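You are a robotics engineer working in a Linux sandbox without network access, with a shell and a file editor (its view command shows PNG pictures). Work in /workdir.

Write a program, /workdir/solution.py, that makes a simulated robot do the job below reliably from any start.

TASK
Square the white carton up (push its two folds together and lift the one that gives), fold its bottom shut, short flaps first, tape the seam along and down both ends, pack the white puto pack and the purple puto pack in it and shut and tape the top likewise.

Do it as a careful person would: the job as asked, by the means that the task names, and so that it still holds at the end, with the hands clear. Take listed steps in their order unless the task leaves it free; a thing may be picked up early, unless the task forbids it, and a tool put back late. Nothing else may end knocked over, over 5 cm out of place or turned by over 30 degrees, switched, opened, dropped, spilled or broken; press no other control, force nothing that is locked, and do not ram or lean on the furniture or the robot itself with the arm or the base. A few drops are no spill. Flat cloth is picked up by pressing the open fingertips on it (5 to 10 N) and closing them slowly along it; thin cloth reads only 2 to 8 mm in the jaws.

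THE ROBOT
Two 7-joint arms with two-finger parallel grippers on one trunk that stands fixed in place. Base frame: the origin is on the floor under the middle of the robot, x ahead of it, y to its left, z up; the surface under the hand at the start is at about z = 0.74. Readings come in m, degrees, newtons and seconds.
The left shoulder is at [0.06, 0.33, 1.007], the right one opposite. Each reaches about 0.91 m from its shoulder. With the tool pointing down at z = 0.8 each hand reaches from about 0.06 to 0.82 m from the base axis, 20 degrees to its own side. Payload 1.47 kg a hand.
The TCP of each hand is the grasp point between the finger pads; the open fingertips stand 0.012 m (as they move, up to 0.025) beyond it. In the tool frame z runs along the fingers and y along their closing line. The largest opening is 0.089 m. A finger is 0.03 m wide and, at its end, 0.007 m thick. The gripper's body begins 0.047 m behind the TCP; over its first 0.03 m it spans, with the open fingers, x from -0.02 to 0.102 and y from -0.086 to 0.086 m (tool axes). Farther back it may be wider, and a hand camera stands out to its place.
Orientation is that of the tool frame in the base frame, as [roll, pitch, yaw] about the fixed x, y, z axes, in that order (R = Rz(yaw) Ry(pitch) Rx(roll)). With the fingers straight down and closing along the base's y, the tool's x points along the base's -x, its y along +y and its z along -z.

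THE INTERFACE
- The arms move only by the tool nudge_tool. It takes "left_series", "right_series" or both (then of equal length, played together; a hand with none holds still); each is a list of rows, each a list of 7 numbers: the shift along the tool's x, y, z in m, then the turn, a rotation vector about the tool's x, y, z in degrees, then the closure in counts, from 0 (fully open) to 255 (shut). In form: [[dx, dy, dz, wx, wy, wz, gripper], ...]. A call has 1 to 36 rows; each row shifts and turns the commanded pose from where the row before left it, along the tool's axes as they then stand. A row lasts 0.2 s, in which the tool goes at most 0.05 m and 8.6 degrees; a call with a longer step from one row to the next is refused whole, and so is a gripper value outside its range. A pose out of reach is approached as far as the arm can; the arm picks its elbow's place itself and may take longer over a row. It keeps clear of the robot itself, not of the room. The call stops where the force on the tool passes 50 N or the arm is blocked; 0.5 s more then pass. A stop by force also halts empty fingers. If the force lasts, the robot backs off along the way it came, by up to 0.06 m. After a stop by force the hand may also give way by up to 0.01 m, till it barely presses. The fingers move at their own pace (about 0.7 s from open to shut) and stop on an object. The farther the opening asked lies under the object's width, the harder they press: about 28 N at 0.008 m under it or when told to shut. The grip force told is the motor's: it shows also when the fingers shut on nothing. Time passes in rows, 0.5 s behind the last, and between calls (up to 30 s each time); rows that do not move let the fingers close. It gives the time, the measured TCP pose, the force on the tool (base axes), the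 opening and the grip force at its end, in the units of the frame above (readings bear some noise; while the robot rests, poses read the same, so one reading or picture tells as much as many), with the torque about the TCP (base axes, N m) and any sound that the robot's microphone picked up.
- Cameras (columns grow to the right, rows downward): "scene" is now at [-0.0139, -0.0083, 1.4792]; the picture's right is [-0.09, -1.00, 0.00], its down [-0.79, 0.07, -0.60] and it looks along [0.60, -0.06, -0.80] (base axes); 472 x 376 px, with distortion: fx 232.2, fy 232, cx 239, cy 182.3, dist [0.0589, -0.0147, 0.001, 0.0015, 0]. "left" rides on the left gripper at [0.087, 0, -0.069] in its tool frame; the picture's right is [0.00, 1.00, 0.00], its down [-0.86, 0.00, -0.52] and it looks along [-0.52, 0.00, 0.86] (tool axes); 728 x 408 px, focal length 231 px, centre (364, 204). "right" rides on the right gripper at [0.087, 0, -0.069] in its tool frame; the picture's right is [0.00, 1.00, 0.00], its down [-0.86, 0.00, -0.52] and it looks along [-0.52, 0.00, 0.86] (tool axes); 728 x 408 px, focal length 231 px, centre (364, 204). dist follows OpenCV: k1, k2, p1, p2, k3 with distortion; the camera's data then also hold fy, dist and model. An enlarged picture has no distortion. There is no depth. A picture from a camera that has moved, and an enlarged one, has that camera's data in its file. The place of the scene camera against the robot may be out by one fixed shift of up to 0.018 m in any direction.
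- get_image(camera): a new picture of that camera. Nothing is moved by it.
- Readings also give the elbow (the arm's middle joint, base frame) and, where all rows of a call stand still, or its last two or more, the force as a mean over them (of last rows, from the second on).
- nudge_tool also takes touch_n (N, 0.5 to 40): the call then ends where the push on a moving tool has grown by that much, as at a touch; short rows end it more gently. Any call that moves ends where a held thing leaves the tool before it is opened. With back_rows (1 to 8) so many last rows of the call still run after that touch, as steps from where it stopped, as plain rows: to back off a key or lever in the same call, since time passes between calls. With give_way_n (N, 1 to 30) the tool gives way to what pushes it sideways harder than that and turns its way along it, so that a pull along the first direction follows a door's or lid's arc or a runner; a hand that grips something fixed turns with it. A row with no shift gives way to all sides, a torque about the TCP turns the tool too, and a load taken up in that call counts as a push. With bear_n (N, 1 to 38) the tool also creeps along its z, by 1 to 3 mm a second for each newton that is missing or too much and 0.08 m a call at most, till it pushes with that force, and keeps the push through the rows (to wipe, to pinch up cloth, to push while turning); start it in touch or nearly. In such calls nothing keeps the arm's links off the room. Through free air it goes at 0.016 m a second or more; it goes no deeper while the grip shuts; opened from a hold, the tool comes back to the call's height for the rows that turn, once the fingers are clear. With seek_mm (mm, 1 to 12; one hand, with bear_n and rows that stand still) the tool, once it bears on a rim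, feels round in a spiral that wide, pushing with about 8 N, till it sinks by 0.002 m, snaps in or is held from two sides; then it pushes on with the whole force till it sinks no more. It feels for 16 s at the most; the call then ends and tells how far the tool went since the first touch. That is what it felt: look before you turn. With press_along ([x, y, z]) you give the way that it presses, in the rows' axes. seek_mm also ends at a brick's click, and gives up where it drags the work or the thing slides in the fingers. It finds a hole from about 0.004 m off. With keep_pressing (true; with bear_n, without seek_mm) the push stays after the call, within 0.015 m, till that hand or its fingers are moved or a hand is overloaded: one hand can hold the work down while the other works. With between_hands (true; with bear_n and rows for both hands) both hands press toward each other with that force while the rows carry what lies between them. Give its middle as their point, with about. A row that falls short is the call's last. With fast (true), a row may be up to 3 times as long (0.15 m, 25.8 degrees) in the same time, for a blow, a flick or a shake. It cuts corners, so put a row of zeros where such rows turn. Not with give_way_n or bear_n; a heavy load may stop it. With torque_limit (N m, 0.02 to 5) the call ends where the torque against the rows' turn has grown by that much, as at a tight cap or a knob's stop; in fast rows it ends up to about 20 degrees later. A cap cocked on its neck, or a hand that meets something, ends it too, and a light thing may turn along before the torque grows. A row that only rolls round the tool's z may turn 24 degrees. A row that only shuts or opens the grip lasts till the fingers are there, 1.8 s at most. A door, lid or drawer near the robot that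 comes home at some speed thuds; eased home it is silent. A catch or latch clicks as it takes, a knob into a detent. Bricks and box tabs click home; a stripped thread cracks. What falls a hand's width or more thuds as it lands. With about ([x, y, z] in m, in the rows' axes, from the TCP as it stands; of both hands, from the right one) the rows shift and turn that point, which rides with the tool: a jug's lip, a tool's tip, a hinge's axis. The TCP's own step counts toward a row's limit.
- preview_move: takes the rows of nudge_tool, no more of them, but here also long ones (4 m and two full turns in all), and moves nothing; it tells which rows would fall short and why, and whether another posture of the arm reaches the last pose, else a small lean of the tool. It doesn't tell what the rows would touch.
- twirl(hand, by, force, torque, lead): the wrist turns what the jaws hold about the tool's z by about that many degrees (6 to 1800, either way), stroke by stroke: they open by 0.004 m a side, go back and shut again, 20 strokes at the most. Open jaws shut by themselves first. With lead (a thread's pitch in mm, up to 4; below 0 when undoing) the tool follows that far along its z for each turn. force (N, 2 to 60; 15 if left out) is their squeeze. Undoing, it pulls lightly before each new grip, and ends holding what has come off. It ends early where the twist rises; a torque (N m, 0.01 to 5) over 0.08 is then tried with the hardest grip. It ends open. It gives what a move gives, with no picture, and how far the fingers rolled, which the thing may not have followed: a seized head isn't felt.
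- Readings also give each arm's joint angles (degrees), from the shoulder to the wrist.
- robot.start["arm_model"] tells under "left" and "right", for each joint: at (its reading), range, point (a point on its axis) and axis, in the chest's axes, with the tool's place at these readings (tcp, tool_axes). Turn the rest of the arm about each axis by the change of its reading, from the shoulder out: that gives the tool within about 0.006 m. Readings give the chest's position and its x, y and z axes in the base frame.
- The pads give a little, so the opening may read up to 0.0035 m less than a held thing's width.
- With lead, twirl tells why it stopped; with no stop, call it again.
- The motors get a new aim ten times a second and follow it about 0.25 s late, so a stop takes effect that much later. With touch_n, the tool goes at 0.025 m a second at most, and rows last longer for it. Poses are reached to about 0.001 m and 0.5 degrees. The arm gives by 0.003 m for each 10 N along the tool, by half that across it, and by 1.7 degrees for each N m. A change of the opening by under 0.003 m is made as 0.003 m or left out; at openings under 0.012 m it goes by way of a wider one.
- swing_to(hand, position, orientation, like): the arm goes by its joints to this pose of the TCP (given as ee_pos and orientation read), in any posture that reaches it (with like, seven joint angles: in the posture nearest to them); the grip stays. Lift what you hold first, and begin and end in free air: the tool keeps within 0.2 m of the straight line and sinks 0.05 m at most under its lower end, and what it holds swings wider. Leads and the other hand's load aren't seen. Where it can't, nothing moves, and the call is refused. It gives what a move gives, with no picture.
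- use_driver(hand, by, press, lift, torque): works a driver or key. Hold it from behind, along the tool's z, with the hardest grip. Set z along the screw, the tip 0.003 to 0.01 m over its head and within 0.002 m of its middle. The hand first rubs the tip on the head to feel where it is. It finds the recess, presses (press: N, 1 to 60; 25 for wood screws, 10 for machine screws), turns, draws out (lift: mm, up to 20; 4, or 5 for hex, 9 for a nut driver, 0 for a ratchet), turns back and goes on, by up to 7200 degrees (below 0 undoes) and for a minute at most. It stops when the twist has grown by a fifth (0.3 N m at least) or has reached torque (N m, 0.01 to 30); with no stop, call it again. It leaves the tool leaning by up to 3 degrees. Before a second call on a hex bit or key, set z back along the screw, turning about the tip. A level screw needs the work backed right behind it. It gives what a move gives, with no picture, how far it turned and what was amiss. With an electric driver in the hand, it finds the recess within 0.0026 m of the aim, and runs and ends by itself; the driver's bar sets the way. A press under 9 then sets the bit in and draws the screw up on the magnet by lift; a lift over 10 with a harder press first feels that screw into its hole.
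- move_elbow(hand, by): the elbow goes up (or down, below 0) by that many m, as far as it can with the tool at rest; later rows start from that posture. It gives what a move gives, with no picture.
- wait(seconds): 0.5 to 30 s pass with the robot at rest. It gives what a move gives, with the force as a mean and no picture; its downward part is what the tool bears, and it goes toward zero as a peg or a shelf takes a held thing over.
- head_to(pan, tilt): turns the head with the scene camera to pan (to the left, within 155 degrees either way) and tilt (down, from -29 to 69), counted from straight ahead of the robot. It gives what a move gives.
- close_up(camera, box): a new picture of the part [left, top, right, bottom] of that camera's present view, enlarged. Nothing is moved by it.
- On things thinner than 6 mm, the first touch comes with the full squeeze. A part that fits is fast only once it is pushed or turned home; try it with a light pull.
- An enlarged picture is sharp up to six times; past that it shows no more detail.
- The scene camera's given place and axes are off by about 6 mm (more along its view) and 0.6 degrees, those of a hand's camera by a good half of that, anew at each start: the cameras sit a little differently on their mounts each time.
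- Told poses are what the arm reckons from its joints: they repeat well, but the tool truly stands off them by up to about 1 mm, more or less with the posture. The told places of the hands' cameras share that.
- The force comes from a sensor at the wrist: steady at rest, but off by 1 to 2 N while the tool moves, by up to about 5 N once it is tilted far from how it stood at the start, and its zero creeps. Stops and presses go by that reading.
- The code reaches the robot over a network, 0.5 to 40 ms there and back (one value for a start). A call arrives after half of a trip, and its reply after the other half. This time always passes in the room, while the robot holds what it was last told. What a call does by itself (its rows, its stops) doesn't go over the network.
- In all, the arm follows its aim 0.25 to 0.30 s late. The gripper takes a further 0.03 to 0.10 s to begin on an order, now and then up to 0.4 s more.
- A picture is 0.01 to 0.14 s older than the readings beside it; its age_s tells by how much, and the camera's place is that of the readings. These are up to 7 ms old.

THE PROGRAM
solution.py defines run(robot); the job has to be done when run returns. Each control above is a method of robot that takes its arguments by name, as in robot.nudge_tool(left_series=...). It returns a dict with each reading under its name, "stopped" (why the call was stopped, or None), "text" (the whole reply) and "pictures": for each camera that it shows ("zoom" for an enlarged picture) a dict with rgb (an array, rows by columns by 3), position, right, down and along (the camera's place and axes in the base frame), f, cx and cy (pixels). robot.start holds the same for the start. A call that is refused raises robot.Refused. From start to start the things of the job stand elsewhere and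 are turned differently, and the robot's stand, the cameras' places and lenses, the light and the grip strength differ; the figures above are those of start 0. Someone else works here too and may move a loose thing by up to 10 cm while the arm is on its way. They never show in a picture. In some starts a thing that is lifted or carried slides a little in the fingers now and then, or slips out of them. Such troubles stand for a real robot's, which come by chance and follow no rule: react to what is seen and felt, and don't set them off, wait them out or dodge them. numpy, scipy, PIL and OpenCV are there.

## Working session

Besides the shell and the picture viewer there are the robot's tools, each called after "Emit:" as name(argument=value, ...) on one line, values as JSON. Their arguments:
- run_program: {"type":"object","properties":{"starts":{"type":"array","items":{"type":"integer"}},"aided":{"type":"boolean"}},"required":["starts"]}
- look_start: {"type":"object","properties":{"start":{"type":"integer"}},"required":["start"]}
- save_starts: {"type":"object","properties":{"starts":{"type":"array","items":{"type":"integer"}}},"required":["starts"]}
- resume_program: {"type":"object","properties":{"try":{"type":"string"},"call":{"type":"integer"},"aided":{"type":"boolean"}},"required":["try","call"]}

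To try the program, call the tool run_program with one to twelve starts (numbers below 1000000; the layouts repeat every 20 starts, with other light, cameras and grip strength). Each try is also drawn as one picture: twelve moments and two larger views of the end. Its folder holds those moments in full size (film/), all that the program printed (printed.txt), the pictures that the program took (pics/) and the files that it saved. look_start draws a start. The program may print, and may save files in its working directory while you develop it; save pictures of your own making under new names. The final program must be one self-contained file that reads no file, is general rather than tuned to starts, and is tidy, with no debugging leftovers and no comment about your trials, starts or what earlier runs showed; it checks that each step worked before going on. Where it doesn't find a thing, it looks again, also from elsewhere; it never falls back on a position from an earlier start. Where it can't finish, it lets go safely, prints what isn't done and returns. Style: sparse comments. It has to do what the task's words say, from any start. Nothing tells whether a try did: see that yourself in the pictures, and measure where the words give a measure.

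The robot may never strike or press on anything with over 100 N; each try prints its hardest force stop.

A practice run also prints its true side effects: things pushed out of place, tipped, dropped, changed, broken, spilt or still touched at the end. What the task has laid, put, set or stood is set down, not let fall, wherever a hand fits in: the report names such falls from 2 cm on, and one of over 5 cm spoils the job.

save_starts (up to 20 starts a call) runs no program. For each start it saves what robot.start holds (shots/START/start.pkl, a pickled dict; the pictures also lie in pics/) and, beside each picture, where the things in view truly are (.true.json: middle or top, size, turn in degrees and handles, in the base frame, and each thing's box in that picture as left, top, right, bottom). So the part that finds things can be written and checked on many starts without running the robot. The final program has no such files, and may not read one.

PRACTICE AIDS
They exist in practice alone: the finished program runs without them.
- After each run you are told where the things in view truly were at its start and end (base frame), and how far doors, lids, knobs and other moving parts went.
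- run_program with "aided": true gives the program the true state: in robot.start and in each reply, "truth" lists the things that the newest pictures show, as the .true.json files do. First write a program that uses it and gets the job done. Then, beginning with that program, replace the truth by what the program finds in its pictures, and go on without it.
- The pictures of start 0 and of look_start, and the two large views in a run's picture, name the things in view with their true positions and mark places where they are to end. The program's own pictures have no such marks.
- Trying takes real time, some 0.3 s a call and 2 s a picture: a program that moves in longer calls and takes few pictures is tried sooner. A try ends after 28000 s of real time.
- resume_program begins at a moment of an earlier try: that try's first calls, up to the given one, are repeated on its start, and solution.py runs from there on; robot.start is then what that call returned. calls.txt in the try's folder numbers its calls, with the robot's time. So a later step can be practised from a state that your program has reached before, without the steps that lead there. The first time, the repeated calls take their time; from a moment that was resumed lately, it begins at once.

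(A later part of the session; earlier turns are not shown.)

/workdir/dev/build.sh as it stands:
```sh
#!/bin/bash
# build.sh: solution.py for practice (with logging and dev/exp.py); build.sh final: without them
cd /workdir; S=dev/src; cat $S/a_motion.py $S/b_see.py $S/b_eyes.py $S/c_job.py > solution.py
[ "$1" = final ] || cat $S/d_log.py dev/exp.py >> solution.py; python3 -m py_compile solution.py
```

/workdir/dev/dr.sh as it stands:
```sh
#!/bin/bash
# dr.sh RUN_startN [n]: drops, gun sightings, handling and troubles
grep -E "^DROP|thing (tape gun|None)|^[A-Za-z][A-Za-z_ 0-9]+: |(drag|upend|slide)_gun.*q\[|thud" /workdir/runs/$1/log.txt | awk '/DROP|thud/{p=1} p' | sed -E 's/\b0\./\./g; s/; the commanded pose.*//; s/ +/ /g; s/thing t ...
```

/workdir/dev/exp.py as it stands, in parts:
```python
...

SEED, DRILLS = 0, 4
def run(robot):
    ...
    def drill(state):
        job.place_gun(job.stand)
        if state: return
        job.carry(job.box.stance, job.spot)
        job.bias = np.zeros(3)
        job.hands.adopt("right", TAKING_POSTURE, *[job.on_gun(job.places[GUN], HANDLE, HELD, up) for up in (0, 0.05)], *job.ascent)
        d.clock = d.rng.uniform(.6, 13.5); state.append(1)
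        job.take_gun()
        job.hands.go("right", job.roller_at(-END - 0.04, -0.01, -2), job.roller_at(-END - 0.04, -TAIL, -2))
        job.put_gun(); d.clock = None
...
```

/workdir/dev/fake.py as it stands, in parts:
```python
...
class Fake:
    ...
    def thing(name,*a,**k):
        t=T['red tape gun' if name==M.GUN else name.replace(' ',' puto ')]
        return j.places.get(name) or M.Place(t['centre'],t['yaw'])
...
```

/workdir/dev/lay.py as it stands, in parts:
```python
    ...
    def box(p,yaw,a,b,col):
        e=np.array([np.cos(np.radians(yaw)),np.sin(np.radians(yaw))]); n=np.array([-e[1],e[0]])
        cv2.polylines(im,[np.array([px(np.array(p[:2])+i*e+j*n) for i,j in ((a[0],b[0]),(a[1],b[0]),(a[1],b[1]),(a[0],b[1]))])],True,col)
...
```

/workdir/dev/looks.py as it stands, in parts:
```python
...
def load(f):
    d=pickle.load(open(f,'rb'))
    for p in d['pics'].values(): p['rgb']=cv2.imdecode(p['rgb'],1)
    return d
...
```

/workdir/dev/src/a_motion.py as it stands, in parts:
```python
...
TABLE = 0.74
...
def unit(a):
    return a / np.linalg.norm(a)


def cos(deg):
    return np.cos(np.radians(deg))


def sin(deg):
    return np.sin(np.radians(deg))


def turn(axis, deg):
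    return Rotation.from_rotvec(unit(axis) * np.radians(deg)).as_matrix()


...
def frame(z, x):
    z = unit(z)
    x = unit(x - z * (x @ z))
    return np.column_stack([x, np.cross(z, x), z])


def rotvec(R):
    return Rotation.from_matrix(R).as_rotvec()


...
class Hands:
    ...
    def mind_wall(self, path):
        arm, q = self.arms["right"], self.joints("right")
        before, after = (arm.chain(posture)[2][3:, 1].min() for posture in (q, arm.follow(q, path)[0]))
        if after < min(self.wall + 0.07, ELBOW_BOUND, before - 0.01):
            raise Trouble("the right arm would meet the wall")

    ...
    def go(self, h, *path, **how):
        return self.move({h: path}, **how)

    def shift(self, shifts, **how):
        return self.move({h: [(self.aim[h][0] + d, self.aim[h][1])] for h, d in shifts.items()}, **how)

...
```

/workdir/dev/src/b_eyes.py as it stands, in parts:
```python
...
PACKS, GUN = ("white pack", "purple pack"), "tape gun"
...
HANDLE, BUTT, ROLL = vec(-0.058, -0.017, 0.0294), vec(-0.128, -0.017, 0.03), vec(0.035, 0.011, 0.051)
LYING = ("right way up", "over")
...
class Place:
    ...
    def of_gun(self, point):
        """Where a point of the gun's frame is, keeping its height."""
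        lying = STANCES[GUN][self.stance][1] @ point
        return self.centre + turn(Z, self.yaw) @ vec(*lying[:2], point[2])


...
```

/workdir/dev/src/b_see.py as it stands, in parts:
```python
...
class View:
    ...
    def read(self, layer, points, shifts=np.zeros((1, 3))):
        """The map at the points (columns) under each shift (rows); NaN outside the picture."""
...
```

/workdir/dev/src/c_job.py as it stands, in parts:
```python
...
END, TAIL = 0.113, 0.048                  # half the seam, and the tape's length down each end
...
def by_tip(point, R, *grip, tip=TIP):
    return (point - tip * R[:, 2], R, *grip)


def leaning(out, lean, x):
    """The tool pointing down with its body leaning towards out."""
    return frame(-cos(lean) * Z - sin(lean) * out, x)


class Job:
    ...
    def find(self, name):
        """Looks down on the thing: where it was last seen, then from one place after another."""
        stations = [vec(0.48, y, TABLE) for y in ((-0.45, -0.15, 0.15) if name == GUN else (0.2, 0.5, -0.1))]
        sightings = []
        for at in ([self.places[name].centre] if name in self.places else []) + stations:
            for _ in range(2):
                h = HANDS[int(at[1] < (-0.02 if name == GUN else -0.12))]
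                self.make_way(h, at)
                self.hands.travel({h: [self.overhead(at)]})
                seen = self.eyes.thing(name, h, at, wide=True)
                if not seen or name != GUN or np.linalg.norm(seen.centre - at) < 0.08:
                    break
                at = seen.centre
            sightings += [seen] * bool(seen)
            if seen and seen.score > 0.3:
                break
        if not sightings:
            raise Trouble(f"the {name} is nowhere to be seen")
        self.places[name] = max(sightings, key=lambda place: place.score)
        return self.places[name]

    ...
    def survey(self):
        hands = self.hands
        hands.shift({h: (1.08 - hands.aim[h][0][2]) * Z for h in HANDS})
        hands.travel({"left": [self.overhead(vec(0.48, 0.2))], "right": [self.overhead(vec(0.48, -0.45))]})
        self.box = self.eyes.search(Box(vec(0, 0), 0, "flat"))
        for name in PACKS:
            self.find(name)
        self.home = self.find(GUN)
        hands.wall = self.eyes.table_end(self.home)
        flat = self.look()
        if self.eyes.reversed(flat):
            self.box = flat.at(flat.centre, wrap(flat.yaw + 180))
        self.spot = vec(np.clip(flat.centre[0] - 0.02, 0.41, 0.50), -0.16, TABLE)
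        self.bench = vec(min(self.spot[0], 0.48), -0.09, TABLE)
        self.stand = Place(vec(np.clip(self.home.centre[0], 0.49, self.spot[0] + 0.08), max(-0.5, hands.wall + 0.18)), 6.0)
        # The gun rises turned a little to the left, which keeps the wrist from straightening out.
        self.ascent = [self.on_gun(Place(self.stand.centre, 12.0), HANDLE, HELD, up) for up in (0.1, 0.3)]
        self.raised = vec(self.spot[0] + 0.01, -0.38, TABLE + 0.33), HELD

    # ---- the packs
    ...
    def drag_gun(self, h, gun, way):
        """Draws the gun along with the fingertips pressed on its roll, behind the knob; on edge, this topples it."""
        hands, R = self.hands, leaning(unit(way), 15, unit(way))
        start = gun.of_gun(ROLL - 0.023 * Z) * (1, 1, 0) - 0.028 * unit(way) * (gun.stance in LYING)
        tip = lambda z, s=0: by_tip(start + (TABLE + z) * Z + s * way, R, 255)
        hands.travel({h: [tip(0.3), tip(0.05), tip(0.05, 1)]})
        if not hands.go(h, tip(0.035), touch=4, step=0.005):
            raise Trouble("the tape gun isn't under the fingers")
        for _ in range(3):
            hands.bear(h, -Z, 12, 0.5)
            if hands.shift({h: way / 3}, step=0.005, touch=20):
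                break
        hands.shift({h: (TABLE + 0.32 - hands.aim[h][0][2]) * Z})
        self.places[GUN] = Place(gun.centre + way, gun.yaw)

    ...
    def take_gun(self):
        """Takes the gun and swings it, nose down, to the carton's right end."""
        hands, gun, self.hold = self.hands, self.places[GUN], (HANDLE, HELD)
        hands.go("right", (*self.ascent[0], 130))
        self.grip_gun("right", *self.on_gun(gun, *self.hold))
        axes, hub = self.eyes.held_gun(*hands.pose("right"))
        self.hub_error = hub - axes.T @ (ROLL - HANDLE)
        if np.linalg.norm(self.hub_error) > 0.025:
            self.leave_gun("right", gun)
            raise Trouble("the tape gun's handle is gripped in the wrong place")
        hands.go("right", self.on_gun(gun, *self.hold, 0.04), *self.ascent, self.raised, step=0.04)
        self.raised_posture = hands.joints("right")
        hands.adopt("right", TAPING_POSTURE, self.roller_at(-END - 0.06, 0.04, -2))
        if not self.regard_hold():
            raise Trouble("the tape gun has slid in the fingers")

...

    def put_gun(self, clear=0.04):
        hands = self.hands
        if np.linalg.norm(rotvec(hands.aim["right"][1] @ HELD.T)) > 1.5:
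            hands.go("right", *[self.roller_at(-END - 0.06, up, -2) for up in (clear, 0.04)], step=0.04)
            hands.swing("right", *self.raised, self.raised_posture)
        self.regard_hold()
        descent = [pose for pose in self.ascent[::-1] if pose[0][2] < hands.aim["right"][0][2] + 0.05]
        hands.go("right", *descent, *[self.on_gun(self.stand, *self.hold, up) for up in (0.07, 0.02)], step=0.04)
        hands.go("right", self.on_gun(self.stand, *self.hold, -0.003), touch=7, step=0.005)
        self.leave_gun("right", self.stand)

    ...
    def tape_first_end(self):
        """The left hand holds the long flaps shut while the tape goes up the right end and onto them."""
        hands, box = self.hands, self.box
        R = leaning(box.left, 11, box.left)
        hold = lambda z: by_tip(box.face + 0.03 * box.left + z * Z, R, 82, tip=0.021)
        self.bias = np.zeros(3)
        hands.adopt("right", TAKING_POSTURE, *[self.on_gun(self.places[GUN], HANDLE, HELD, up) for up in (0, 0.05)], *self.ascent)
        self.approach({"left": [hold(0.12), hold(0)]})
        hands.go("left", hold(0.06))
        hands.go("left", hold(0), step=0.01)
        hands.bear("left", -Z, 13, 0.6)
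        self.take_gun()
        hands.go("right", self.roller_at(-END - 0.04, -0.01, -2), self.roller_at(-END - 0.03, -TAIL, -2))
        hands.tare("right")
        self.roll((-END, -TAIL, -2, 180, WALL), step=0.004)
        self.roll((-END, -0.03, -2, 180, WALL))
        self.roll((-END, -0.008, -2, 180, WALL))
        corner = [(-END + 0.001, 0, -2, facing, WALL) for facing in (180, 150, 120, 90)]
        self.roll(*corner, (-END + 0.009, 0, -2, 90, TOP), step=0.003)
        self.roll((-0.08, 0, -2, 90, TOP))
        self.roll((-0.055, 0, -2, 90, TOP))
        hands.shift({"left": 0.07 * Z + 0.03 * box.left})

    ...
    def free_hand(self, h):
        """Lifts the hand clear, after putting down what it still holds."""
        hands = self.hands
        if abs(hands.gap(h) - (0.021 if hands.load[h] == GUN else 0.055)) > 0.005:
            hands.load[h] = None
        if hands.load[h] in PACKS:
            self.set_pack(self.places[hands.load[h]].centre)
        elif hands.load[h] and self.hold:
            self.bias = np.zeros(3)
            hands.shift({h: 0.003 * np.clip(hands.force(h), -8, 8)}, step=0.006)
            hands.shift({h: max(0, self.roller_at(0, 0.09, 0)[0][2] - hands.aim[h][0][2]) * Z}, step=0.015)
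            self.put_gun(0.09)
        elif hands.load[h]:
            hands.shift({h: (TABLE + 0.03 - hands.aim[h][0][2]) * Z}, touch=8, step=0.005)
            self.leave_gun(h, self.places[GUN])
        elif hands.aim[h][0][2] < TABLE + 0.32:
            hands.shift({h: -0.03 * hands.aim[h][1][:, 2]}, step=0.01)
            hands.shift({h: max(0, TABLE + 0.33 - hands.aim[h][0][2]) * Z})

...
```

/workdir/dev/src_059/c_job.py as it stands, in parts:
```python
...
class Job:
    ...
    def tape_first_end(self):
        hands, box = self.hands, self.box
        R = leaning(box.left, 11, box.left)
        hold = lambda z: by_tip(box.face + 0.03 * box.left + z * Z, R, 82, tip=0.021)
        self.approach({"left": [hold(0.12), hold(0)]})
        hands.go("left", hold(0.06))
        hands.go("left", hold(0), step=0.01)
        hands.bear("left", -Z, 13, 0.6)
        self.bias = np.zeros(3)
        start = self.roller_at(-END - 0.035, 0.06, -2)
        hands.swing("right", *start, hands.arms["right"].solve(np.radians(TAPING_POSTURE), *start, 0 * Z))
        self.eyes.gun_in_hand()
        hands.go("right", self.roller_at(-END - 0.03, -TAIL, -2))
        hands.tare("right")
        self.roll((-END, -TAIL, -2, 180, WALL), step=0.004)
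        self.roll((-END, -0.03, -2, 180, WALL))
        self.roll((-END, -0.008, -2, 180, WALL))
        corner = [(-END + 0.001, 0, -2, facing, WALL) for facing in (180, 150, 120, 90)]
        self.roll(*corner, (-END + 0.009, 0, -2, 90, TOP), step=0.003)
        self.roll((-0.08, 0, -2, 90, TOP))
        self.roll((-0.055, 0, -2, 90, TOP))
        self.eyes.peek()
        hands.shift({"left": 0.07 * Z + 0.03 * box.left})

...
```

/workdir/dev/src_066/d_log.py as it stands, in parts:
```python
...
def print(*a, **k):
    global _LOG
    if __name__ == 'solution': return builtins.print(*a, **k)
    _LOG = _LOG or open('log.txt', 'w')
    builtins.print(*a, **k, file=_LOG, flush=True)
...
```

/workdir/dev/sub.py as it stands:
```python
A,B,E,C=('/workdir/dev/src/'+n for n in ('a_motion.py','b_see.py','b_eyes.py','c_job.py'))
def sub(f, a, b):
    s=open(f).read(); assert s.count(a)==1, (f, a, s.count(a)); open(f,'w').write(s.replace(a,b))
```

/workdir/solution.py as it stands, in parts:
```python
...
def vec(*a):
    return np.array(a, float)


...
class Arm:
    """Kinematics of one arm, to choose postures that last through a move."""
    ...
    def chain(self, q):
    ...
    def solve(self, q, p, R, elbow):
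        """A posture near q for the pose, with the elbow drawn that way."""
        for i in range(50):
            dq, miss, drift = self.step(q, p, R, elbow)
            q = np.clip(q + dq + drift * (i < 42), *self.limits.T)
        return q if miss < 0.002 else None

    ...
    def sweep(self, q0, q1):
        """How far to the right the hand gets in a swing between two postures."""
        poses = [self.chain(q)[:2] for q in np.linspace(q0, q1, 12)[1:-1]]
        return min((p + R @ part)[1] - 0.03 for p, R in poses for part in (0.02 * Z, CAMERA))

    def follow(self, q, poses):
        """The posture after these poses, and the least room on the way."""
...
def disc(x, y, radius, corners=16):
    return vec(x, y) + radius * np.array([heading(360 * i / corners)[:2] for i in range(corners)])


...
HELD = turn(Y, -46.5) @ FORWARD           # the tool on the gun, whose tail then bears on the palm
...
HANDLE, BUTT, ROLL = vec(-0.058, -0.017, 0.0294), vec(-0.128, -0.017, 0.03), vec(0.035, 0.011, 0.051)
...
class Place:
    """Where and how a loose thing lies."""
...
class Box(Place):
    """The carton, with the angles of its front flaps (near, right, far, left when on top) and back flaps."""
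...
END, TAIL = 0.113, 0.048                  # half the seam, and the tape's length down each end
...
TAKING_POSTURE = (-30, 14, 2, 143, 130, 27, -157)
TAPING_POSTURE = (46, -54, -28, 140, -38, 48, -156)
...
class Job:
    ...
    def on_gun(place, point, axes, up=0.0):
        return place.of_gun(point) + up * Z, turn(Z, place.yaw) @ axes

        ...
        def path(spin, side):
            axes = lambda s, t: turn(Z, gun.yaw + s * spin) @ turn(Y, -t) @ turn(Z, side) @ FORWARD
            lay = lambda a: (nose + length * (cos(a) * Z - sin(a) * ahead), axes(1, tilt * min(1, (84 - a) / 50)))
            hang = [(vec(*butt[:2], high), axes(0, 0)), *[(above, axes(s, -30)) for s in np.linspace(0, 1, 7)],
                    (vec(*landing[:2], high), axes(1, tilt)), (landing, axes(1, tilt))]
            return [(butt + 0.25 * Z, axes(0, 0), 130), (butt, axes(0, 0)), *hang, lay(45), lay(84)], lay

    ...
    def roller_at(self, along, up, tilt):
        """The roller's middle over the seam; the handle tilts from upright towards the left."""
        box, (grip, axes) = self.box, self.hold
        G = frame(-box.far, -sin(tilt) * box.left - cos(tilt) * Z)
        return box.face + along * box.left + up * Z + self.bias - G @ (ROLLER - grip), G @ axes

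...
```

```bash
cd /workdir && cat > dev/sw2.py <<'EOF'
import sys,pickle,json,glob,numpy as np; sys.path.insert(0,'/workdir')
from solution import *
st=pickle.load(open('/workdir/shots/0/start.pkl','rb')); arm=Arm(st['arm_model']['right'],vec(0,0,1.007))
pts=np.array([(-.153,-.017,.03)]+[(*p,z) for p in disc(.035,.011,.055,8) for z in (0,.055)]+[(*p,z) for p in disc(.1415,-.0505,.012,4) for z in (0,.057)]+[(.148,-.04,0),(.131,-.025,.055)])
def study(sx,wall,stance,raised,nose):
    j=Job.__new__(Job); j.box=Box(vec(sx,-.16),0,stance); j.hold=(HANDLE,HELD); j.bias=np.zeros(3)
    stand=Place(vec(max(.49,sx+.04),max(-.5,wall+.18)),6.)
    asc=[j.on_gun(Place(stand.centre,12.),HANDLE,HELD,up) for up in (.1,min(.3,raised[2]-.77))]
    R0=(raised,HELD); q=arm.solve(np.radians(TAKING_POSTURE),*j.on_gun(stand,HANDLE,HELD),np.zeros(3))
    q0,m0=arm.follow(q,asc+[R0])
    end=j.roller_at(*nose[:2],-2); end=(end[0]+nose[2]*X,end[1]); ref=j.roller_at(-END-.06,.04,-2)
    q1,m1=arm.follow(arm.solve(np.radians(TAPING_POSTURE),*ref,np.zeros(3)),[end])
    P=[arm.chain(q)[:2] for q in np.linspace(q0,q1,21)]
    G=np.array([p+(pts-HANDLE)@(R@HELD.T).T for p,R in P]); T=np.array([p for p,R in P])
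    tilt=max(np.degrees(np.arccos(np.clip(R[:,2]@P[0][1][:,2],-1,1))) for p,R in P)
    lo=vec(sx-.08,-.275,.7); hi=vec(sx+.08,-.045,j.box.top[2]+.03); cl=np.linalg.norm(G-np.clip(G,lo,hi),axis=2).min()
    return f"m {m0:.0f} {m1:.0f} tilt {tilt:.0f} z {T[:,2].min():.2f}-{T[:,2].max():.2f} x {T[:,0].min():.2f}-{T[:,0].max():.2f} gun low {G[...,2].min():.3f} xmax {G[...,0].max()-sx:.2f} ymin {G[...,1].min():.2f} ymax {G[...,1].max():.2f} carton {cl:.3f} hand {arm.sweep(q0,q1):.2f} elbow {min(arm.chain(q)[2][3,1] for q in np.linspace(q0,q1,9)):.2f} q0 {np.degrees(q0).round()} q1 {np.degrees(q1).round()}"
if __name__=='__main__':
    for sx in (.41,.5):
        for stance in ('inverted','upright'):
            top=Box(vec(0,0),0,stance).face[2]
            print(sx,stance,'now',study(sx,-.632,stance,vec(sx+.01,-.38,1.07),(-END-.06,.04,0)))
        for dx,y,z,ny,nz in ((.05,-.42,1.0,.12,.81),(.05,-.42,.96,.12,.80),(.08,-.42,.96,.12,.80),(.05,-.44,.96,.15,.80)):
            print(sx,(dx,y,z,ny,nz),study(sx,-.632,'inverted',vec(sx+dx,y,z),(-END-ny,nz-.917,dx)))
    for n in range(20):
        for f in glob.glob(f'/workdir/shots/{n}/pics/*.true.json'):
            d=json.load(open(f)); d=d if isinstance(d,list) else d.get('things',d)
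            L=[t for t in d if 'leaflet' in t['name']]
            if L: print(n,np.round(L[0]['centre'][:2],2),round(L[0]['yaw']),end='; '); break
EOF
python3 dev/sw2.py
```

```text
0.41 inverted now m 21 20 tilt 7 z 1.07-1.16 x 0.38-0.42 gun low 0.945 xmax 0.22 ymin -0.45 ymax -0.15 carton 0.015 hand -0.39 elbow -0.49 q0 [-38. -61.  23. 160.  53.  43. -48.] q1 [  36.  -66.  -27.  145.  -40.   57. -155.]
0.41 upright now m 21 21 tilt 5 z 1.07-1.10 x 0.38-0.42 gun low 0.871 xmax 0.22 ymin -0.45 ymax -0.19 carton 0.024 hand -0.40 elbow -0.49 q0 [-38. -61.  23. 160.  53.  43. -48.] q1 [  31.  -69.  -32.  157.  -46.   47. -154.]
0.41 (0.05, -0.42, 1.0, 0.12, 0.81) m 22 18 tilt 3 z 1.00-1.06 x 0.45-0.46 gun low 0.798 xmax 0.26 ymin -0.51 ymax -0.24 carton 0.000 hand -0.46 elbow -0.49 q0 [-33. -38.  22. 159.  68.  22. -67.] q1 [  33.  -55.  -55.  156.  -60.   29. -157.]
0.41 (0.05, -0.42, 0.96, 0.12, 0.8) m 21 18 tilt 5 z 0.96-1.04 x 0.46-0.47 gun low 0.788 xmax 0.27 ymin -0.51 ymax -0.23 carton 0.000 hand -0.46 elbow -0.49 q0 [-26. -31.  19. 160.  82.  14. -81.] q1 [  32.  -54.  -56.  157.  -62.   27. -156.]
0.41 (0.08, -0.42, 0.96, 0.12, 0.8) m 18 19 tilt 4 z 0.96-1.05 x 0.49-0.50 gun low 0.788 xmax 0.30 ymin -0.51 ymax -0.24 carton 0.022 hand -0.46 elbow -0.48 q0 [-25. -23.  20. 154.  86.  10. -85.] q1 [  38.  -46.  -59.  152.  -61.   22. -154.]
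0.41 (0.05, -0.44, 0.96, 0.15, 0.8) m 22 14 tilt 5 z 0.96-1.05 x 0.45-0.47 gun low 0.788 xmax 0.27 ymin -0.54 ymax -0.26 carton 0.011 hand -0.49 elbow -0.49 q0 [-28. -29.  16. 159.  81.  15. -84.] q1 [  33.  -56.  -60.  155.  -62.   28. -161.]
0.5 inverted now m 26 20 tilt 5 z 1.07-1.17 x 0.48-0.51 gun low 0.945 xmax 0.22 ymin -0.45 ymax -0.15 carton 0.024 hand -0.39 elbow -0.48 q0 [-37. -37.  29. 148.  53.  26. -46.] q1 [  42.  -48.  -36.  135.  -41.   45. -155.]
0.5 upright now m 26 23 tilt 3 z 1.07-1.13 x 0.48-0.51 gun low 0.871 xmax 0.22 ymin -0.45 ymax -0.19 carton 0.032 hand -0.40 elbow -0.47 q0 [-37. -37.  29. 148.  53.  26. -46.] q1 [  39.  -47.  -41.  146.  -47.   33. -152.]
0.5 (0.05, -0.42, 1.0, 0.12, 0.81) m 18 16 tilt 3 z 1.00-1.08 x 0.55-0.55 gun low 0.798 xmax 0.27 ymin -0.51 ymax -0.26 carton 0.016 hand -0.47 elbow -0.46 q0 [-30. -16.  23. 144.  67.  10. -66.] q1 [  48.  -32.  -65.  143.  -50.   15. -159.]
0.5 (0.05, -0.42, 0.96, 0.12, 0.8) m 13 17 tilt 3 z 0.96-1.06 x 0.55-0.57 gun low 0.788 xmax 0.27 ymin -0.51 ymax -0.26 carton 0.020 hand -0.47 elbow -0.46 q0 [-23. -10.  20. 142.  87.   5. -87.] q1 [  48.  -31.  -66.  143.  -51.   13. -158.]
0.5 (0.08, -0.42, 0.96, 0.12, 0.8) m 11 14 tilt 4 z 0.96-1.07 x 0.58-0.60 gun low 0.788 xmax 0.30 ymin -0.51 ymax -0.27 carton 0.044 hand -0.47 elbow -0.45 q0 [-23.  -4.  20. 137.  84.   3. -85.] q1 [  58.  -26.  -74.  139.  -46.   10. -161.]
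0.5 (0.05, -0.44, 0.96, 0.15, 0.8) m 15 12 tilt 3 z 0.96-1.07 x 0.55-0.56 gun low 0.788 xmax 0.27 ymin -0.54 ymax -0.29 carton 0.043 hand -0.50 elbow -0.48 q0 [-25.  -9.  18. 142.  85.   7. -88.] q1 [  50.  -34.  -71.  142.  -50.   14. -163.]
2 [ 0.72 -0.23] -88; 3 [ 0.74 -0.09] -90; 5 [ 0.75 -0.16] -89; 7 [0.84 0.04] -92; 11 [ 0.71 -0.13] -74; 12 [ 0.71 -0.19] -92; 13 [ 0.82 -0.12] -105; 14 [ 0.76 -0.11] -102; 17 [ 0.82 -0.27] -106; 18 [ 0.75 -0.05] -99; 
```

```bash
cd /workdir && cat > dev/sw3.py <<'EOF'
from sw2 import *
for sx in (.41,.46,.5):
    for dx,y,z,ny,nz in ((.01,-.46,1.04,.17,.84),(.01,-.46,1.07,.17,.86),(.03,-.46,1.05,.17,.85),(.01,-.44,1.02,.2,.82),(.03,-.48,1.05,.17,.85)):
        print(sx,(dx,y,z,ny,nz),study(sx,-.632,'inverted',vec(sx+dx,y,z),(-END-ny,nz-.917,dx)).replace('0.','.'))
EOF
cd dev; python3 sw3.py
```

```text
0.41 (0.01, -0.46, 1.04, 0.17, 0.84) m 22 7 tilt 3 z 1.04-1.09 x .39-.42 gun low .828 xmax .22 ymin -.56 ymax -.28 carton .028 hand -.51 elbow -.49 q0 [-4. -48.  13. 159.  55.  37. -65.] q1 [  29.  -71.  -53.  154.  -56.   44. -168.]
0.41 (0.01, -0.46, 1.07, 0.17, 0.86) m 23 7 tilt 3 z 1.06-1.11 x .38-.42 gun low .848 xmax .22 ymin -.56 ymax -.29 carton .042 hand -.51 elbow -.50 q0 [-42. -49.  12. 155.  51.  41. -61.] q1 [  3.  -71.  -51.  152.  -53.   47. -168.]
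0.41 (0.03, -0.46, 1.05, 0.17, 0.85) m 23 8 tilt 3 z 1.05-1.11 x .41-.44 gun low .838 xmax .24 ymin -.56 ymax -.29 carton .038 hand -.51 elbow -.50 q0 [-4. -44.  15. 155.  55.  35. -63.] q1 [  32.  -66.  -54.  151.  -55.   42. -167.]
0.41 (0.01, -0.44, 1.02, 0.2, 0.82) m 18 3 tilt 3 z 1.02-1.09 x .39-.42 gun low .808 xmax .22 ymin -.59 ymax -.28 carton .034 hand -.54 elbow -.50 q0 [-38. -49.  16. 163.  59.  33. -64.] q1 [  29.  -71.  -6.  153.  -59.   42. -172.]
0.41 (0.03, -0.48, 1.05, 0.17, 0.85) m 23 8 tilt 3 z 1.05-1.10 x .41-.44 gun low .838 xmax .24 ymin -.56 ymax -.30 carton .043 hand -.51 elbow -.50 q0 [-41. -41.  12. 154.  55.  35. -66.] q1 [  32.  -66.  -54.  151.  -55.   42. -167.]
0.46 (0.01, -0.46, 1.04, 0.17, 0.84) m 25 8 tilt 3 z 1.04-1.10 x .44-.47 gun low .828 xmax .22 ymin -.56 ymax -.29 carton .042 hand -.51 elbow -.50 q0 [-38. -36.  17. 152.  58.  29. -65.] q1 [  35.  -57.  -57.  148.  -54.   34. -167.]
0.46 (0.01, -0.46, 1.07, 0.17, 0.86) m 25 8 tilt 3 z 1.06-1.13 x .44-.47 gun low .848 xmax .22 ymin -.56 ymax -.30 carton .054 hand -.51 elbow -.50 q0 [-4. -38.  16. 149.  53.  34. -6.] q1 [  36.  -58.  -55.  146.  -51.   37. -167.]
0.46 (0.03, -0.46, 1.05, 0.17, 0.85) m 25 9 tilt 3 z 1.05-1.12 x .46-.49 gun low .838 xmax .24 ymin -.56 ymax -.30 carton .051 hand -.51 elbow -.50 q0 [-38. -32.  18. 148.  57.  28. -63.] q1 [  39.  -53.  -58.  145.  -52.   33. -166.]
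0.46 (0.01, -0.44, 1.02, 0.2, 0.82) m 25 4 tilt 3 z 1.02-1.10 x .45-.47 gun low .808 xmax .22 ymin -.59 ymax -.29 carton .049 hand -.54 elbow -.50 q0 [-35. -36.  19. 155.  62.  25. -65.] q1 [  36.  -57.  -64.  147.  -56.   32. -171.]
0.46 (0.03, -0.48, 1.05, 0.17, 0.85) m 25 9 tilt 3 z 1.05-1.12 x .46-.49 gun low .838 xmax .24 ymin -.56 ymax -.31 carton .057 hand -.52 elbow -.50 q0 [-39. -3.  15. 147.  57.  29. -65.] q1 [  39.  -53.  -58.  145.  -52.   33. -166.]
0.5 (0.01, -0.46, 1.04, 0.17, 0.84) m 26 8 tilt 3 z 1.04-1.11 x .49-.51 gun low .828 xmax .22 ymin -.56 ymax -.30 carton .052 hand -.51 elbow -.50 q0 [-36. -27.  18. 146.  58.  24. -63.] q1 [  41.  -47.  -61.  143.  -5.   28. -167.]
0.5 (0.01, -0.46, 1.07, 0.17, 0.86) m 26 8 tilt 3 z 1.06-1.14 x .48-.51 gun low .848 xmax .22 ymin -.56 ymax -.30 carton .062 hand -.52 elbow -.50 q0 [-38. -3.  18. 144.  53.  28. -58.] q1 [  41.  -49.  -59.  141.  -49.   31. -167.]
0.5 (0.03, -0.46, 1.05, 0.17, 0.85) m 26 8 tilt 3 z 1.05-1.13 x .51-.53 gun low .838 xmax .24 ymin -.56 ymax -.30 carton .058 hand -.51 elbow -.50 q0 [-37. -24.  19. 142.  55.  23. -61.] q1 [  45.  -44.  -63.  139.  -48.   27. -167.]
0.5 (0.01, -0.44, 1.02, 0.2, 0.82) m 26 4 tilt 3 z 1.02-1.11 x .49-.51 gun low .808 xmax .22 ymin -.59 ymax -.30 carton .060 hand -.54 elbow -.50 q0 [-33. -26.  2. 149.  62.  19. -65.] q1 [  43.  -47.  -68.  142.  -52.   25. -171.]
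0.5 (0.03, -0.48, 1.05, 0.17, 0.85) m 26 8 tilt 3 z 1.05-1.13 x .51-.53 gun low .838 xmax .24 ymin -.56 ymax -.31 carton .065 hand -.52 elbow -.50 q0 [-37. -22.  17. 141.  55.  24. -63.] q1 [  45.  -44.  -63.  139.  -48.   27. -167.]
```

```bash
cd /workdir/dev && python3 - <<'EOF'
from sub import *
sub(A,'arm.chain(posture)[2][3:, 1].min()','arm.chain(posture)[2][3:5, 1].min()')
sub(C,'''        self.ascent = [self.on_gun(Place(self.stand.centre, 12.0), HANDLE, HELD, up) for up in (0.1, 0.3)]
        self.raised = vec(self.spot[0] + 0.01, -0.38, TABLE + 0.33), HELD
''','''        self.ascent = [self.on_gun(Place(self.stand.centre, 12.0), HANDLE, HELD, up) for up in (0.1, 0.26)]
        self.raised = vec(self.spot[0] + 0.025, -0.46, TABLE + 0.3), turn(Z, 6) @ HELD
        self.hanging = self.raised[0], frame(-X, -sin(4) * Y - cos(4) * Z) @ HELD
''')
sub(C,'''        """Takes the gun and swings it, nose down, to the carton's right end."""''','''        """Takes the gun and swings it nose down, beside the carton's right end."""''')
sub(C,'''TAPING_POSTURE, self.roller_at(-END - 0.06, 0.04, -2))''','''TAPING_POSTURE, self.roller_at(-END - 0.06, 0.04, -2), self.hanging)''')
sub(C,'''    def put_gun(self, clear=0.04):
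        hands = self.hands
        if np.linalg.norm(rotvec(hands.aim["right"][1] @ HELD.T)) > 1.5:
            hands.go("right", *[self.roller_at(-END - 0.06, up, -2) for up in (clear, 0.04)], step=0.04)''','''    def put_gun(self, clear=0.04):
        hands = self.hands
        p, R = hands.aim["right"]
        if np.linalg.norm(rotvec(R @ HELD.T)) > 1.5:
            across = [self.roller_at(-END - 0.06, clear, -2)] * int(p[1] > self.box.centre[1] - END - 0.09)
            hands.go("right", *across, self.hanging, step=0.04)''')
sub(C,'''            hands.shift({h: max(0, self.roller_at(0, 0.09, 0)[0][2] - hands.aim[h][0][2]) * Z}, step=0.015)
''','''            if hands.aim[h][0][1] > self.box.centre[1] - END - 0.09:
                hands.shift({h: max(0, self.roller_at(0, 0.09, 0)[0][2] - hands.aim[h][0][2]) * Z}, step=0.015)
''')
sub(C,'''        hands.go("right", self.roller_at(-END - 0.04, -0.01, -2), self.roller_at(-END - 0.03, -TAIL, -2))
''','''        hands.go("right", self.roller_at(-END - 0.03, -TAIL, -2))
''')
sub(C,'''        hands, R = self.hands, leaning(unit(way), 15, unit(way))
        start = gun.of_gun(ROLL - 0.023 * Z) * (1, 1, 0) - 0.028 * unit(way) * (gun.stance in LYING)
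        tip = lambda z, s=0: by_tip(start + (TABLE + z) * Z + s * way, R, 255)
''','''        hands = self.hands
        x, y, _ = gun.of_gun(ROLL - 0.023 * Z) - 0.028 * unit(way) * (gun.stance in LYING)
        R = leaning(unit(way), 15 if y > hands.wall + 0.07 else 28, unit(way))
        tip = lambda z, s=0: by_tip(vec(x, max(y, hands.wall + 0.025), TABLE + z) + s * way, R, 255)
''')
sub(C,'''                seen = self.eyes.thing(name, h, at, wide=True)
                if not seen or name != GUN or np.linalg.norm(seen.centre - at) < 0.08:
                    break
                at = seen.centre
            sightings += [seen] * bool(seen)
            if seen and seen.score > 0.3:
                break
''','''                seen = self.eyes.thing(name, h, at, wide=True)
                sightings += [seen] * bool(seen)
                if not seen or name != GUN or np.linalg.norm(seen.centre - at) < 0.08:
                    break
                at = seen.centre
            if any(place.score > 0.3 for place in sightings):
                break
''')
s=open('exp_drill.py').read()
s=s.replace('job.roller_at(-END - 0.04, -0.01, -2), job.roller_at(-END - 0.04, -TAIL, -2))','job.roller_at(-END - 0.04, -TAIL, -2))').replace('d.rng.uniform(.6, 13.5)','d.rng.uniform(2, 11)').replace('SEED, DRILLS = 0, 4','SEED, DRILLS = 0, 5')
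open('exp_drill.py','w').write(s)
EOF
cp exp_drill.py exp.py; cd ..; dev/build.sh; python3 dev/fake.py 1 3 6 9 11 14 2>&1 | cut -c1-300; grep -hE "take_gun|put_gun" /tmp/fake6.txt /tmp/fake3.txt | grep "q\[" | sed 's/F\[[^]]*\]//' | head -18
```

```text
1 662s 24 swings  []
3 670s 27 swings  []
6 653s 23 swings  []
9 660s 23 swings  []
11 667s 25 swings  []
14 674s 25 swings  []
257 take_gun:1200 r[0.521 -0.46 1.04 ]  q[-32 -23 12 143 58 27 -70]  
261 take_gun:1202 SW r[0.5212 -0.4601 1.0401]  q[ 39 -41 -56 144 -55 25 -161]  
319 put_gun:1217 r[0.521 -0.46 1.04 ]  q[ 36 -38 -54 144 -50 23 -164]  
323 put_gun:1218 SW r[0.521 -0.46 1.04 ]  q[-32 -23 12 143 58 27 -70]  
326 put_gun:1221 r[0.4841 -0.479 0.7894]  q[-24 10 -0 145 128 27 -153]  
555 take_gun:1200 r[0.521 -0.46 1.04 ]  q[-32 -23 12 143 58 27 -70]  
559 take_gun:1202 SW r[0.5212 -0.4601 1.0401]  q[ 39 -41 -56 144 -54 25 -161]  
618 put_gun:1217 r[0.521 -0.46 1.04 ]  q[ 37 -39 -54 144 -50 23 -164]  
622 put_gun:1218 SW r[0.521 -0.46 1.04 ]  q[-32 -23 12 143 58 27 -70]  
624 put_gun:1221 r[0.4841 -0.479 0.7894]  q[-24 10 -0 145 128 27 -153]  
262 take_gun:1200 r[0.435 -0.46 1.04 ]  q[-35 -42 7 156 53 36 -70]  
266 take_gun:1202 SW r[0.435 -0.4602 1.0401]  q[ 29 -64 -49 155 -59 40 -163]  
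325 put_gun:1217 r[0.435 -0.46 1.04 ]  q[ 26 -62 -47 156 -56 37 -165]  
329 put_gun:1218 SW r[0.435 -0.46 1.04 ]  q[-35 -42 7 156 53 36 -70]  
331 put_gun:1221 r[0.4341 -0.475 0.7894]  q[-20 3 -8 154 126 30 -155]  
564 take_gun:1200 r[0.435 -0.46 1.04 ]  q[-35 -42 7 156 53 36 -70]  
568 take_gun:1202 SW r[0.435 -0.4602 1.0401]  q[ 28 -63 -48 156 -58 39 -164]  
627 put_gun:1217 r[0.435 -0.46 1.04 ]  q[ 27 -62 -48 156 -56 38 -164]  
```

Emit:
run_program(starts=[26,29,23], aided=true)

```text
start 26: the program ran to its end; ended at 611 s after 374 calls; force stops 0; side effects: tape gun on the floor; picture: runs/071_start26/film.png
truly, at the start (base frame, m): white carton middle [0.516, -0.015, 0.741], turned -90.0 degrees; white puto pack middle [0.546, 0.17, 0.762], turned -2.0 degrees; white carton inside top [0.471, -0.015, 0.818], turned -90.0 degrees; purple puto pack middle [0.616, 0.321, 0.762], turned -161.0 degrees; white carton back bottom flap middle [0.428, -0.165, 0.75], turned to 0.0 degrees (shut 90.0, open 0.0); white carton back wall middle [0.516, -0.165, 0.75], turned to 178.0 degrees (shut 90.0, open 0.0); white carton front bottom flap middle [0.428, -0.015, 0.741], turned to 0.0 degrees (shut 90.0, open 0.0); white carton left bottom flap middle [0.431, 0.02, 0.748], turned to 0.0 degrees (shut 90.0, open 0.0); white carton left wall middle [0.516, 0.02, 0.748], turned to 2.0 degrees (shut 90.0, open 0.0); white carton back top flap middle [0.604, -0.165, 0.75], turned to 0.0 degrees (shut 90.0, open 0.0); white carton front top flap middle [0.604, -0.015, 0.741], turned to 0.0 degrees (shut 90.0, open 0.0); white carton left top flap middle [0.601, 0.02, 0.748], turned to 0.0 degrees (shut 90.0, open 0.0); red tape gun middle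 [0.54, -0.416, 0.769], turned 10.0 degrees
truly, at the end (base frame, m): white carton middle [0.413, -0.162, 0.865], turned -90.0 degrees; white puto pack middle [0.452, 0.34, 0.762], turned 0.0 degrees; white carton inside top [0.49, -0.162, 0.91], turned -90.0 degrees; purple puto pack middle [0.451, 0.48, 0.762], turned 180.0 degrees; white carton front bottom flap middle [0.451, -0.162, 0.915], turned to 90.2 degrees (shut 90.0, open 0.0); white carton left bottom flap middle [0.489, -0.088, 0.912], turned to 89.9 degrees (shut 90.0, open 0.0); white carton back bottom flap middle [0.528, -0.161, 0.915], turned to 90.2 degrees (shut 90.0, open 0.0); white carton right bottom flap middle [0.49, -0.235, 0.912], turned to 89.9 degrees (shut 90.0, open 0.0); white carton left wall middle [0.489, -0.05, 0.865], turned to 90.0 degrees (shut 90.0, open 0.0); white carton back wall middle [0.566, -0.161, 0.865], turned to 90.0 degrees (shut 90.0, open 0.0); white carton right wall middle [0.491, -0.273, 0.865], turned to 90.0 degrees (shut 90.0, open 0.0); white carton front top flap middle [0.414, -0.162, 0.778], turned to 0.6 degrees (shut 90.0, open 0.0); white carton left top flap middle [0.489, -0.05, 0.781], turned to -0.0 degrees (shut 90.0, open 0.0); white carton back top flap middle [0.566, -0.161, 0.778], turned to 0.9 degrees (shut 90.0, open 0.0)
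truly, parts that move: white carton back bottom flap turns from 90 (shut) to 0 (open) degrees: 0 at the start, -1.5 to 90.3 on the way, 90.2 at the end; white carton back wall turns from 90 (shut) to 0 (open) degrees: 178 at the start, 45 to 178 on the way, 90 at the end; white carton front bottom flap turns from 90 (shut) to 0 (open) degrees: 0 at the start, -1.5 to 90.3 on the way, 90.2 at the end; white carton left bottom flap turns from 90 (shut) to 0 (open) degrees: 0 at the start, 0 to 112.3 on the way, 89.9 at the end; white carton left wall turns from 90 (shut) to 0 (open) degrees: 2 at the start, 2 to 135 on the way, 90 at the end; white carton back top flap turns from 90 (shut) to 0 (open) degrees: 0 at the start, -0.2 to 5.1 on the way, 0.9 at the end; white carton front top flap turns from 90 (shut) to 0 (open) degrees: 0 at the start, -0.1 to 1 on the way, 0.6 at the end; white carton left top flap turns from 90 (shut) to 0 (open) degrees: 0 at the start, 0 to 0 on the way, -0 at the end
Not done: drill 0 (gave up after 10 tries)

start 29: the program ran to its end; ended at 1478 s after 846 calls; force stops 0; side effects: tape gun on the floor; picture: runs/071_start29/film.png
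truly, at the start (base frame, m): white carton middle [0.582, -0.168, 0.741], turned -84.0 degrees; white puto pack middle [0.572, 0.013, 0.762], turned -11.0 degrees; white carton inside top [0.537, -0.173, 0.818], turned -84.0 degrees; purple puto pack middle [0.514, 0.165, 0.762], turned 20.0 degrees; white carton back bottom flap middle [0.511, -0.327, 0.75], turned to 0.0 degrees (shut 90.0, open 0.0); white carton front bottom flap middle [0.494, -0.178, 0.741], turned to 0.0 degrees (shut 90.0, open 0.0); white carton left bottom flap middle [0.494, -0.143, 0.748], turned to 0.0 degrees (shut 90.0, open 0.0); white carton left wall middle [0.578, -0.133, 0.748], turned to 2.0 degrees (shut 90.0, open 0.0); white carton back wall middle [0.598, -0.317, 0.75], turned to 178.0 degrees (shut 90.0, open 0.0); white carton left top flap middle [0.662, -0.124, 0.748], turned to 0.0 degrees (shut 90.0, open 0.0); white carton front top flap middle [0.669, -0.159, 0.741], turned to 0.0 degrees (shut 90.0, open 0.0); white carton back top flap middle [0.686, -0.307, 0.75], turned to 0.0 degrees (shut 90.0, open 0.0)
truly, at the end (base frame, m): white carton middle [0.577, -0.164, 0.791], turned -90.0 degrees; white carton back top flap middle [0.462, -0.163, 0.841], turned to 90.1 degrees (shut 90.0, open 0.0); white carton left top flap middle [0.501, -0.09, 0.838], turned to 90.0 degrees (shut 90.0, open 0.0); white carton front top flap middle [0.539, -0.163, 0.841], turned to 90.3 degrees (shut 90.0, open 0.0); white carton right top flap middle [0.501, -0.237, 0.838], turned to 90.0 degrees (shut 90.0, open 0.0); white carton back wall middle [0.424, -0.163, 0.791], turned to 90.1 degrees (shut 90.0, open 0.0); white carton left wall middle [0.501, -0.052, 0.791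], turned to 89.9 degrees (shut 90.0, open 0.0); white carton right wall middle [0.501, -0.275, 0.791], turned to 89.9 degrees (shut 90.0, open 0.0)
truly, parts that move: white carton back bottom flap turns from 90 (shut) to 0 (open) degrees: 0 at the start, 0 to 90.3 on the way, 90 at the end; white carton front bottom flap turns from 90 (shut) to 0 (open) degrees: 0 at the start, 0 to 90.3 on the way, 90 at the end; white carton left bottom flap turns from 90 (shut) to 0 (open) degrees: 0 at the start, 0 to 122.5 on the way, 89.7 at the end; white carton left wall turns from 90 (shut) to 0 (open) degrees: 2 at the start, 2 to 134.6 on the way, 89.9 at the end; white carton back wall turns from 90 (shut) to 0 (open) degrees: 178 at the start, 45.4 to 178 on the way, 90.1 at the end; white carton left top flap turns from 90 (shut) to 0 (open) degrees: 0 at the start, 0 to 115.4 on the way, 90 at the end; white carton front top flap turns from 90 (shut) to 0 (open) degrees: 0 at the start, -1.8 to 90.3 on the way, 90.3 at the end; white carton back top flap turns from 90 (shut) to 0 (open) degrees: 0 at the start, -3.4 to 90.3 on the way, 90.1 at the end
Not done: drill 0 (gave up after 10 tries)

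start 23: the program ran to its end; ended at 2397 s after 1172 calls; force stops 0; side effects: none; picture: runs/071_start23/film.png
truly, at the start (base frame, m): white carton middle [0.366, -0.015, 0.741], turned -90.0 degrees; white puto pack middle [0.424, 0.156, 0.762], turned 0.0 degrees; white carton inside top [0.321, -0.015, 0.818], turned -90.0 degrees; purple puto pack middle [0.381, 0.318, 0.762], turned 57.0 degrees; white carton left wall middle [0.366, 0.02, 0.748], turned to 2.0 degrees (shut 90.0, open 0.0); white carton left top flap middle [0.451, 0.02, 0.748], turned to 0.0 degrees (shut 90.0, open 0.0); white carton front top flap middle [0.454, -0.015, 0.741], turned to 0.0 degrees (shut 90.0, open 0.0); white carton left bottom flap middle [0.281, 0.02, 0.748], turned to 0.0 degrees (shut 90.0, open 0.0); white carton back wall middle [0.366, -0.165, 0.75], turned to 178.0 degrees (shut 90.0, open 0.0); white carton front bottom flap middle [0.278, -0.015, 0.741], turned to 0.0 degrees (shut 90.0, open 0.0); white carton back top flap middle [0.454, -0.165, 0.75], turned to 0.0 degrees (shut 90.0, open 0.0); white carton back bottom flap middle [0.278, -0.165, 0.75], turned to 0.0 degrees (shut 90.0, open 0.0); steamer cloth middle [0.722, 0.415, 0.767], its own corners [[0.645, 0.468, 0.743], [0.611, 0.363, 0.742], [0.756, 0.343, 0.74], [0.75, 0.553, 0.787]], 25% lying open; carton leaflet middle [0.735, -0.09, 0.873], turned -90.0 degrees
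truly, at the end (base frame, m): white carton middle [0.48, -0.14, 0.791], turned -87.0 degrees; white carton left top flap middle [0.4, -0.071, 0.838], turned to 89.9 degrees (shut 90.0, open 0.0); red tape gun middle [0.39, -0.414, 0.769], turned 9.0 degrees; white carton right top flap middle [0.407, -0.218, 0.838], turned to 89.9 degrees (shut 90.0, open 0.0); white carton right wall middle [0.409, -0.256, 0.791], turned to 89.9 degrees (shut 90.0, open 0.0); white carton left wall middle [0.398, -0.033, 0.791], turned to 89.9 degrees (shut 90.0, open 0.0); white carton front top flap middle [0.442, -0.142, 0.841], turned to 90.2 degrees (shut 90.0, open 0.0); white carton back top flap middle [0.365, -0.146, 0.841], turned to 90.1 degrees (shut 90.0, open 0.0); white carton back wall middle [0.327, -0.148, 0.791], turned to 90.1 degrees (shut 90.0, open 0.0)
truly, parts that move: white carton left wall turns from 90 (shut) to 0 (open) degrees: 2 at the start, 2 to 135 on the way, 89.9 at the end; white carton left top flap turns from 90 (shut) to 0 (open) degrees: 0 at the start, 0 to 114.2 on the way, 89.9 at the end; white carton front top flap turns from 90 (shut) to 0 (open) degrees: 0 at the start, -1.5 to 90.3 on the way, 90.2 at the end; white carton left bottom flap turns from 90 (shut) to 0 (open) degrees: 0 at the start, 0 to 114.4 on the way, 89.7 at the end; white carton back wall turns from 90 (shut) to 0 (open) degrees: 178 at the start, 45 to 178 on the way, 90.1 at the end; white carton front bottom flap turns from 90 (shut) to 0 (open) degrees: 0 at the start, 0 to 90.3 on the way, 90 at the end; white carton back top flap turns from 90 (shut) to 0 (open) degrees: 0 at the start, -2.8 to 90.3 on the way, 90.1 at the end; white carton back bottom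 flap turns from 90 (shut) to 0 (open) degrees: 0 at the start, 0 to 90.3 on the way, 90 at the end
```

```bash
cd /workdir && dev/build.sh final; for s in 26 29 23; do echo "== $s"; dev/dr.sh 071_start$s 150 | sed -E 's/( V[0-9]+ thing None;)+/ none;/g; s/(drill 0: the tape gun is nowhere to be seen; none;)+/ nowhere;/; s/ V[0-9]+//g; s/ -?[0-9]+ t[0-9]+;/;/g; s/lost;//g'; done
```

```text
== 26
DROP put_gun:1218 [ .506 -.459 1.076]; none; nowhere;drill 0: the tape gun is nowhere to be seen;
== 29
DROP put_gun:1217 [ .507 -.397 1.127]; right [ .568 -.563] 51 s=.46;slide; right [ .58 -.501] 6 s=.49; right [ .579 -.501] 6 s=.47;drill 1: the tape gun has slid in the fingers;DROP put_gun:1218 [ .512 -.468 1.08 ]; right [ .548 -.671] 41 s=.58; right [ .547 -.67 ] 41 s=.37;drag; right [ .547 -.61 ] 41 s=.35;slide; right [ .582 -.502] 5 s=.51; right [ .582 -.501] 5 s=.50;DROP put_gun:1221 [ .527 -.529 1.029]; over [ .654 -.59 ] 65 s=.53; over [ .655 -.59 ] 65 s=.54;drag; over [ .651 -.554] 66 s=.51;upend; right [ .593 -.501] 6 s=.55; right [ .593 -.501] 6 s=.48;DROP put_gun:1221 [ .526 -.528 .87 ]; on [ .573 -.547] 17 s=.40;drag; right [ .562 -.521] 24 s=.59;slide; right [ .579 -.5 ] 6 s=.48; right [ .58 -.5 ] 6 s=.52;DROP take_gun:1202 [ .516 -.46 1.062]; right [ .505 -.604] 66 s=.55; right [ .505 -.604] 66 s=.20;slide; right [ .579 -.499] 6 s=.48; right [ .579 -.499] 6 s=.47; right [ .579 -.499] 6 s=.49; right [ .581 -.5 ] 5 s=.50;DROP put_gun:1218 [ .516 -.466 1.065];thud; none; nowhere;drill 0: the tape gun is nowhere to be seen;
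== 23
DROP put_gun:1218 [ .424 -.462 1.051]; right [ .515 -.487] 78 s=.51;drag; right [ .517 -.45 ] 79 s=.35;slide; right [ .488 -.448] 6 s=.58; right [ .488 -.448] 5 s=.58;DROP attempt:1356 [ .412 -.353 1.068]; right [ .557 -.382] 159 s=.49; right [ .557 -.382] 159 s=.28;drag; right [ .439 -.382] 158 s=.26; on [ .394 -.283] 118 s=.12; right [ .437 -.382] 158 s=.62;upend; on [ .589 -.441] 94 s=.51; on [ .592 -.441] 95 s=.37;drag; over [ .462 -.462] 60 s=.43;drag; over [ .463 -.41 ] 60 s=.54;upend; right [ .502 -.445] 6 s=.66; right [ .502 -.445] 6 s=.61;DROP take_gun:1202 [ .427 -.462 1.047]; on [ .461 -.487] 84 s=.38;drag; right [ .497 -.489] 65 s=.15; right [ .496 -.488] 65 s=.48;drag; right [ .497 -.451] 66 s=.40;slide; right [ .487 -.446] 5 s=.59; right [ .487 -.447] 5 s=.60;DROP take_gun:1202 [ .421 -.451 1.057]; on [ .275 -.534] -57 s=.41; on [ .273 -.537] -58 s=.34;drag; over [ .345 -.499] -49 s=.54;upend; right [ .473 -.448] 6 s=.47; right [ .473 -.448] 6 s=.59;DROP attempt:1356 [ .411 -.353 1.067]; right [ .531 -.315] 177 s=.44; right [ .531 -.315] 177 s=.33;drag; right [ .421 -.366] 176 s=.33;upend; over [ .46 -.46] 111 s=.49; over [ .46 -.459] 110 s=.46;drag; over [ .462 -.388] 111 s=.47;upend; right [ .49 -.449] 6 s=.59; right [ .49 -.449] 6 s=.59; right [ .49 -.449] 5 s=.62; right [ .491 -.447] 5 s=.60;DROP put_gun:1221 [ .433 -.474 .815]; over [ .513 -.483] 11 s=.56;upend; right [ .486 -.448] 6 s=.56; right [ .486 -.448] 6 s=.60;DROP put_gun:1221 [ .433 -.474 .84 ]; over [ .473 -.513] 49 s=.48;drag; over [ .472 -.427] 51 s=.54;upend; right [ .504 -.448] 5 s=.65; right [ .504 -.448] 5 s=.60;DROP put_gun:1218 [ .408 -.457 1.065]; over [ .225 -.493] 84 s=.45; over [ .226 -.493] 80 s=.45;drag;drill 2: the right arm can't swing there: it found no way there; nothing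 moved; over [ .252 -.391] 81 s=.42;upend;drill 2: stopped (right hand): the arm was blocked (forearm on something outside);drill 2: the right arm can't swing there: it found no way there; nothing moved; over [ .253 -.391] 81 s=.42;upend;drill 2: stopped (right hand): the arm was blocked (forearm on something outside);drill 2: the right arm can't swing there: it found no way there; nothing moved; over [ .253 -.391] 81 s=.42;upend; right [ .488 -.448] 5 s=.59; right [ .488 -.448] 5 s=.59;DROP take_gun:1202 [ .407 -.455 1.067]; over [ .316 -.521] 50 s=.53; over [ .317 -.521] 49 s=.51;drag; over [ .314 -.425] 50 s=.47;upend; right [ .482 -.448] 5 s=.52; right [ .482 -.448] 5 s=.58;DROP take_gun:1202 [ .416 -.462 1.058]; right [ .535 -.468] 112 s=.59;drag; right [ .497 -.404] 108 s=.25; right [ .497 -.403] 108 s=.29; right [ .496 -.404] 109 s=.65; right [ .496 -.404] 108 s=.25;upend; on [ .425 -.578] -26 s=.46; on [ .426 -.578] -26 s=.43;drag; over [ .472 -.486] -9 s=.51;upend; right [ .498 -.445] 5 s=.63; right [ .498 -.445] 5 s=.60;slide; right [ .39 -.411] 8 s=.54;
```

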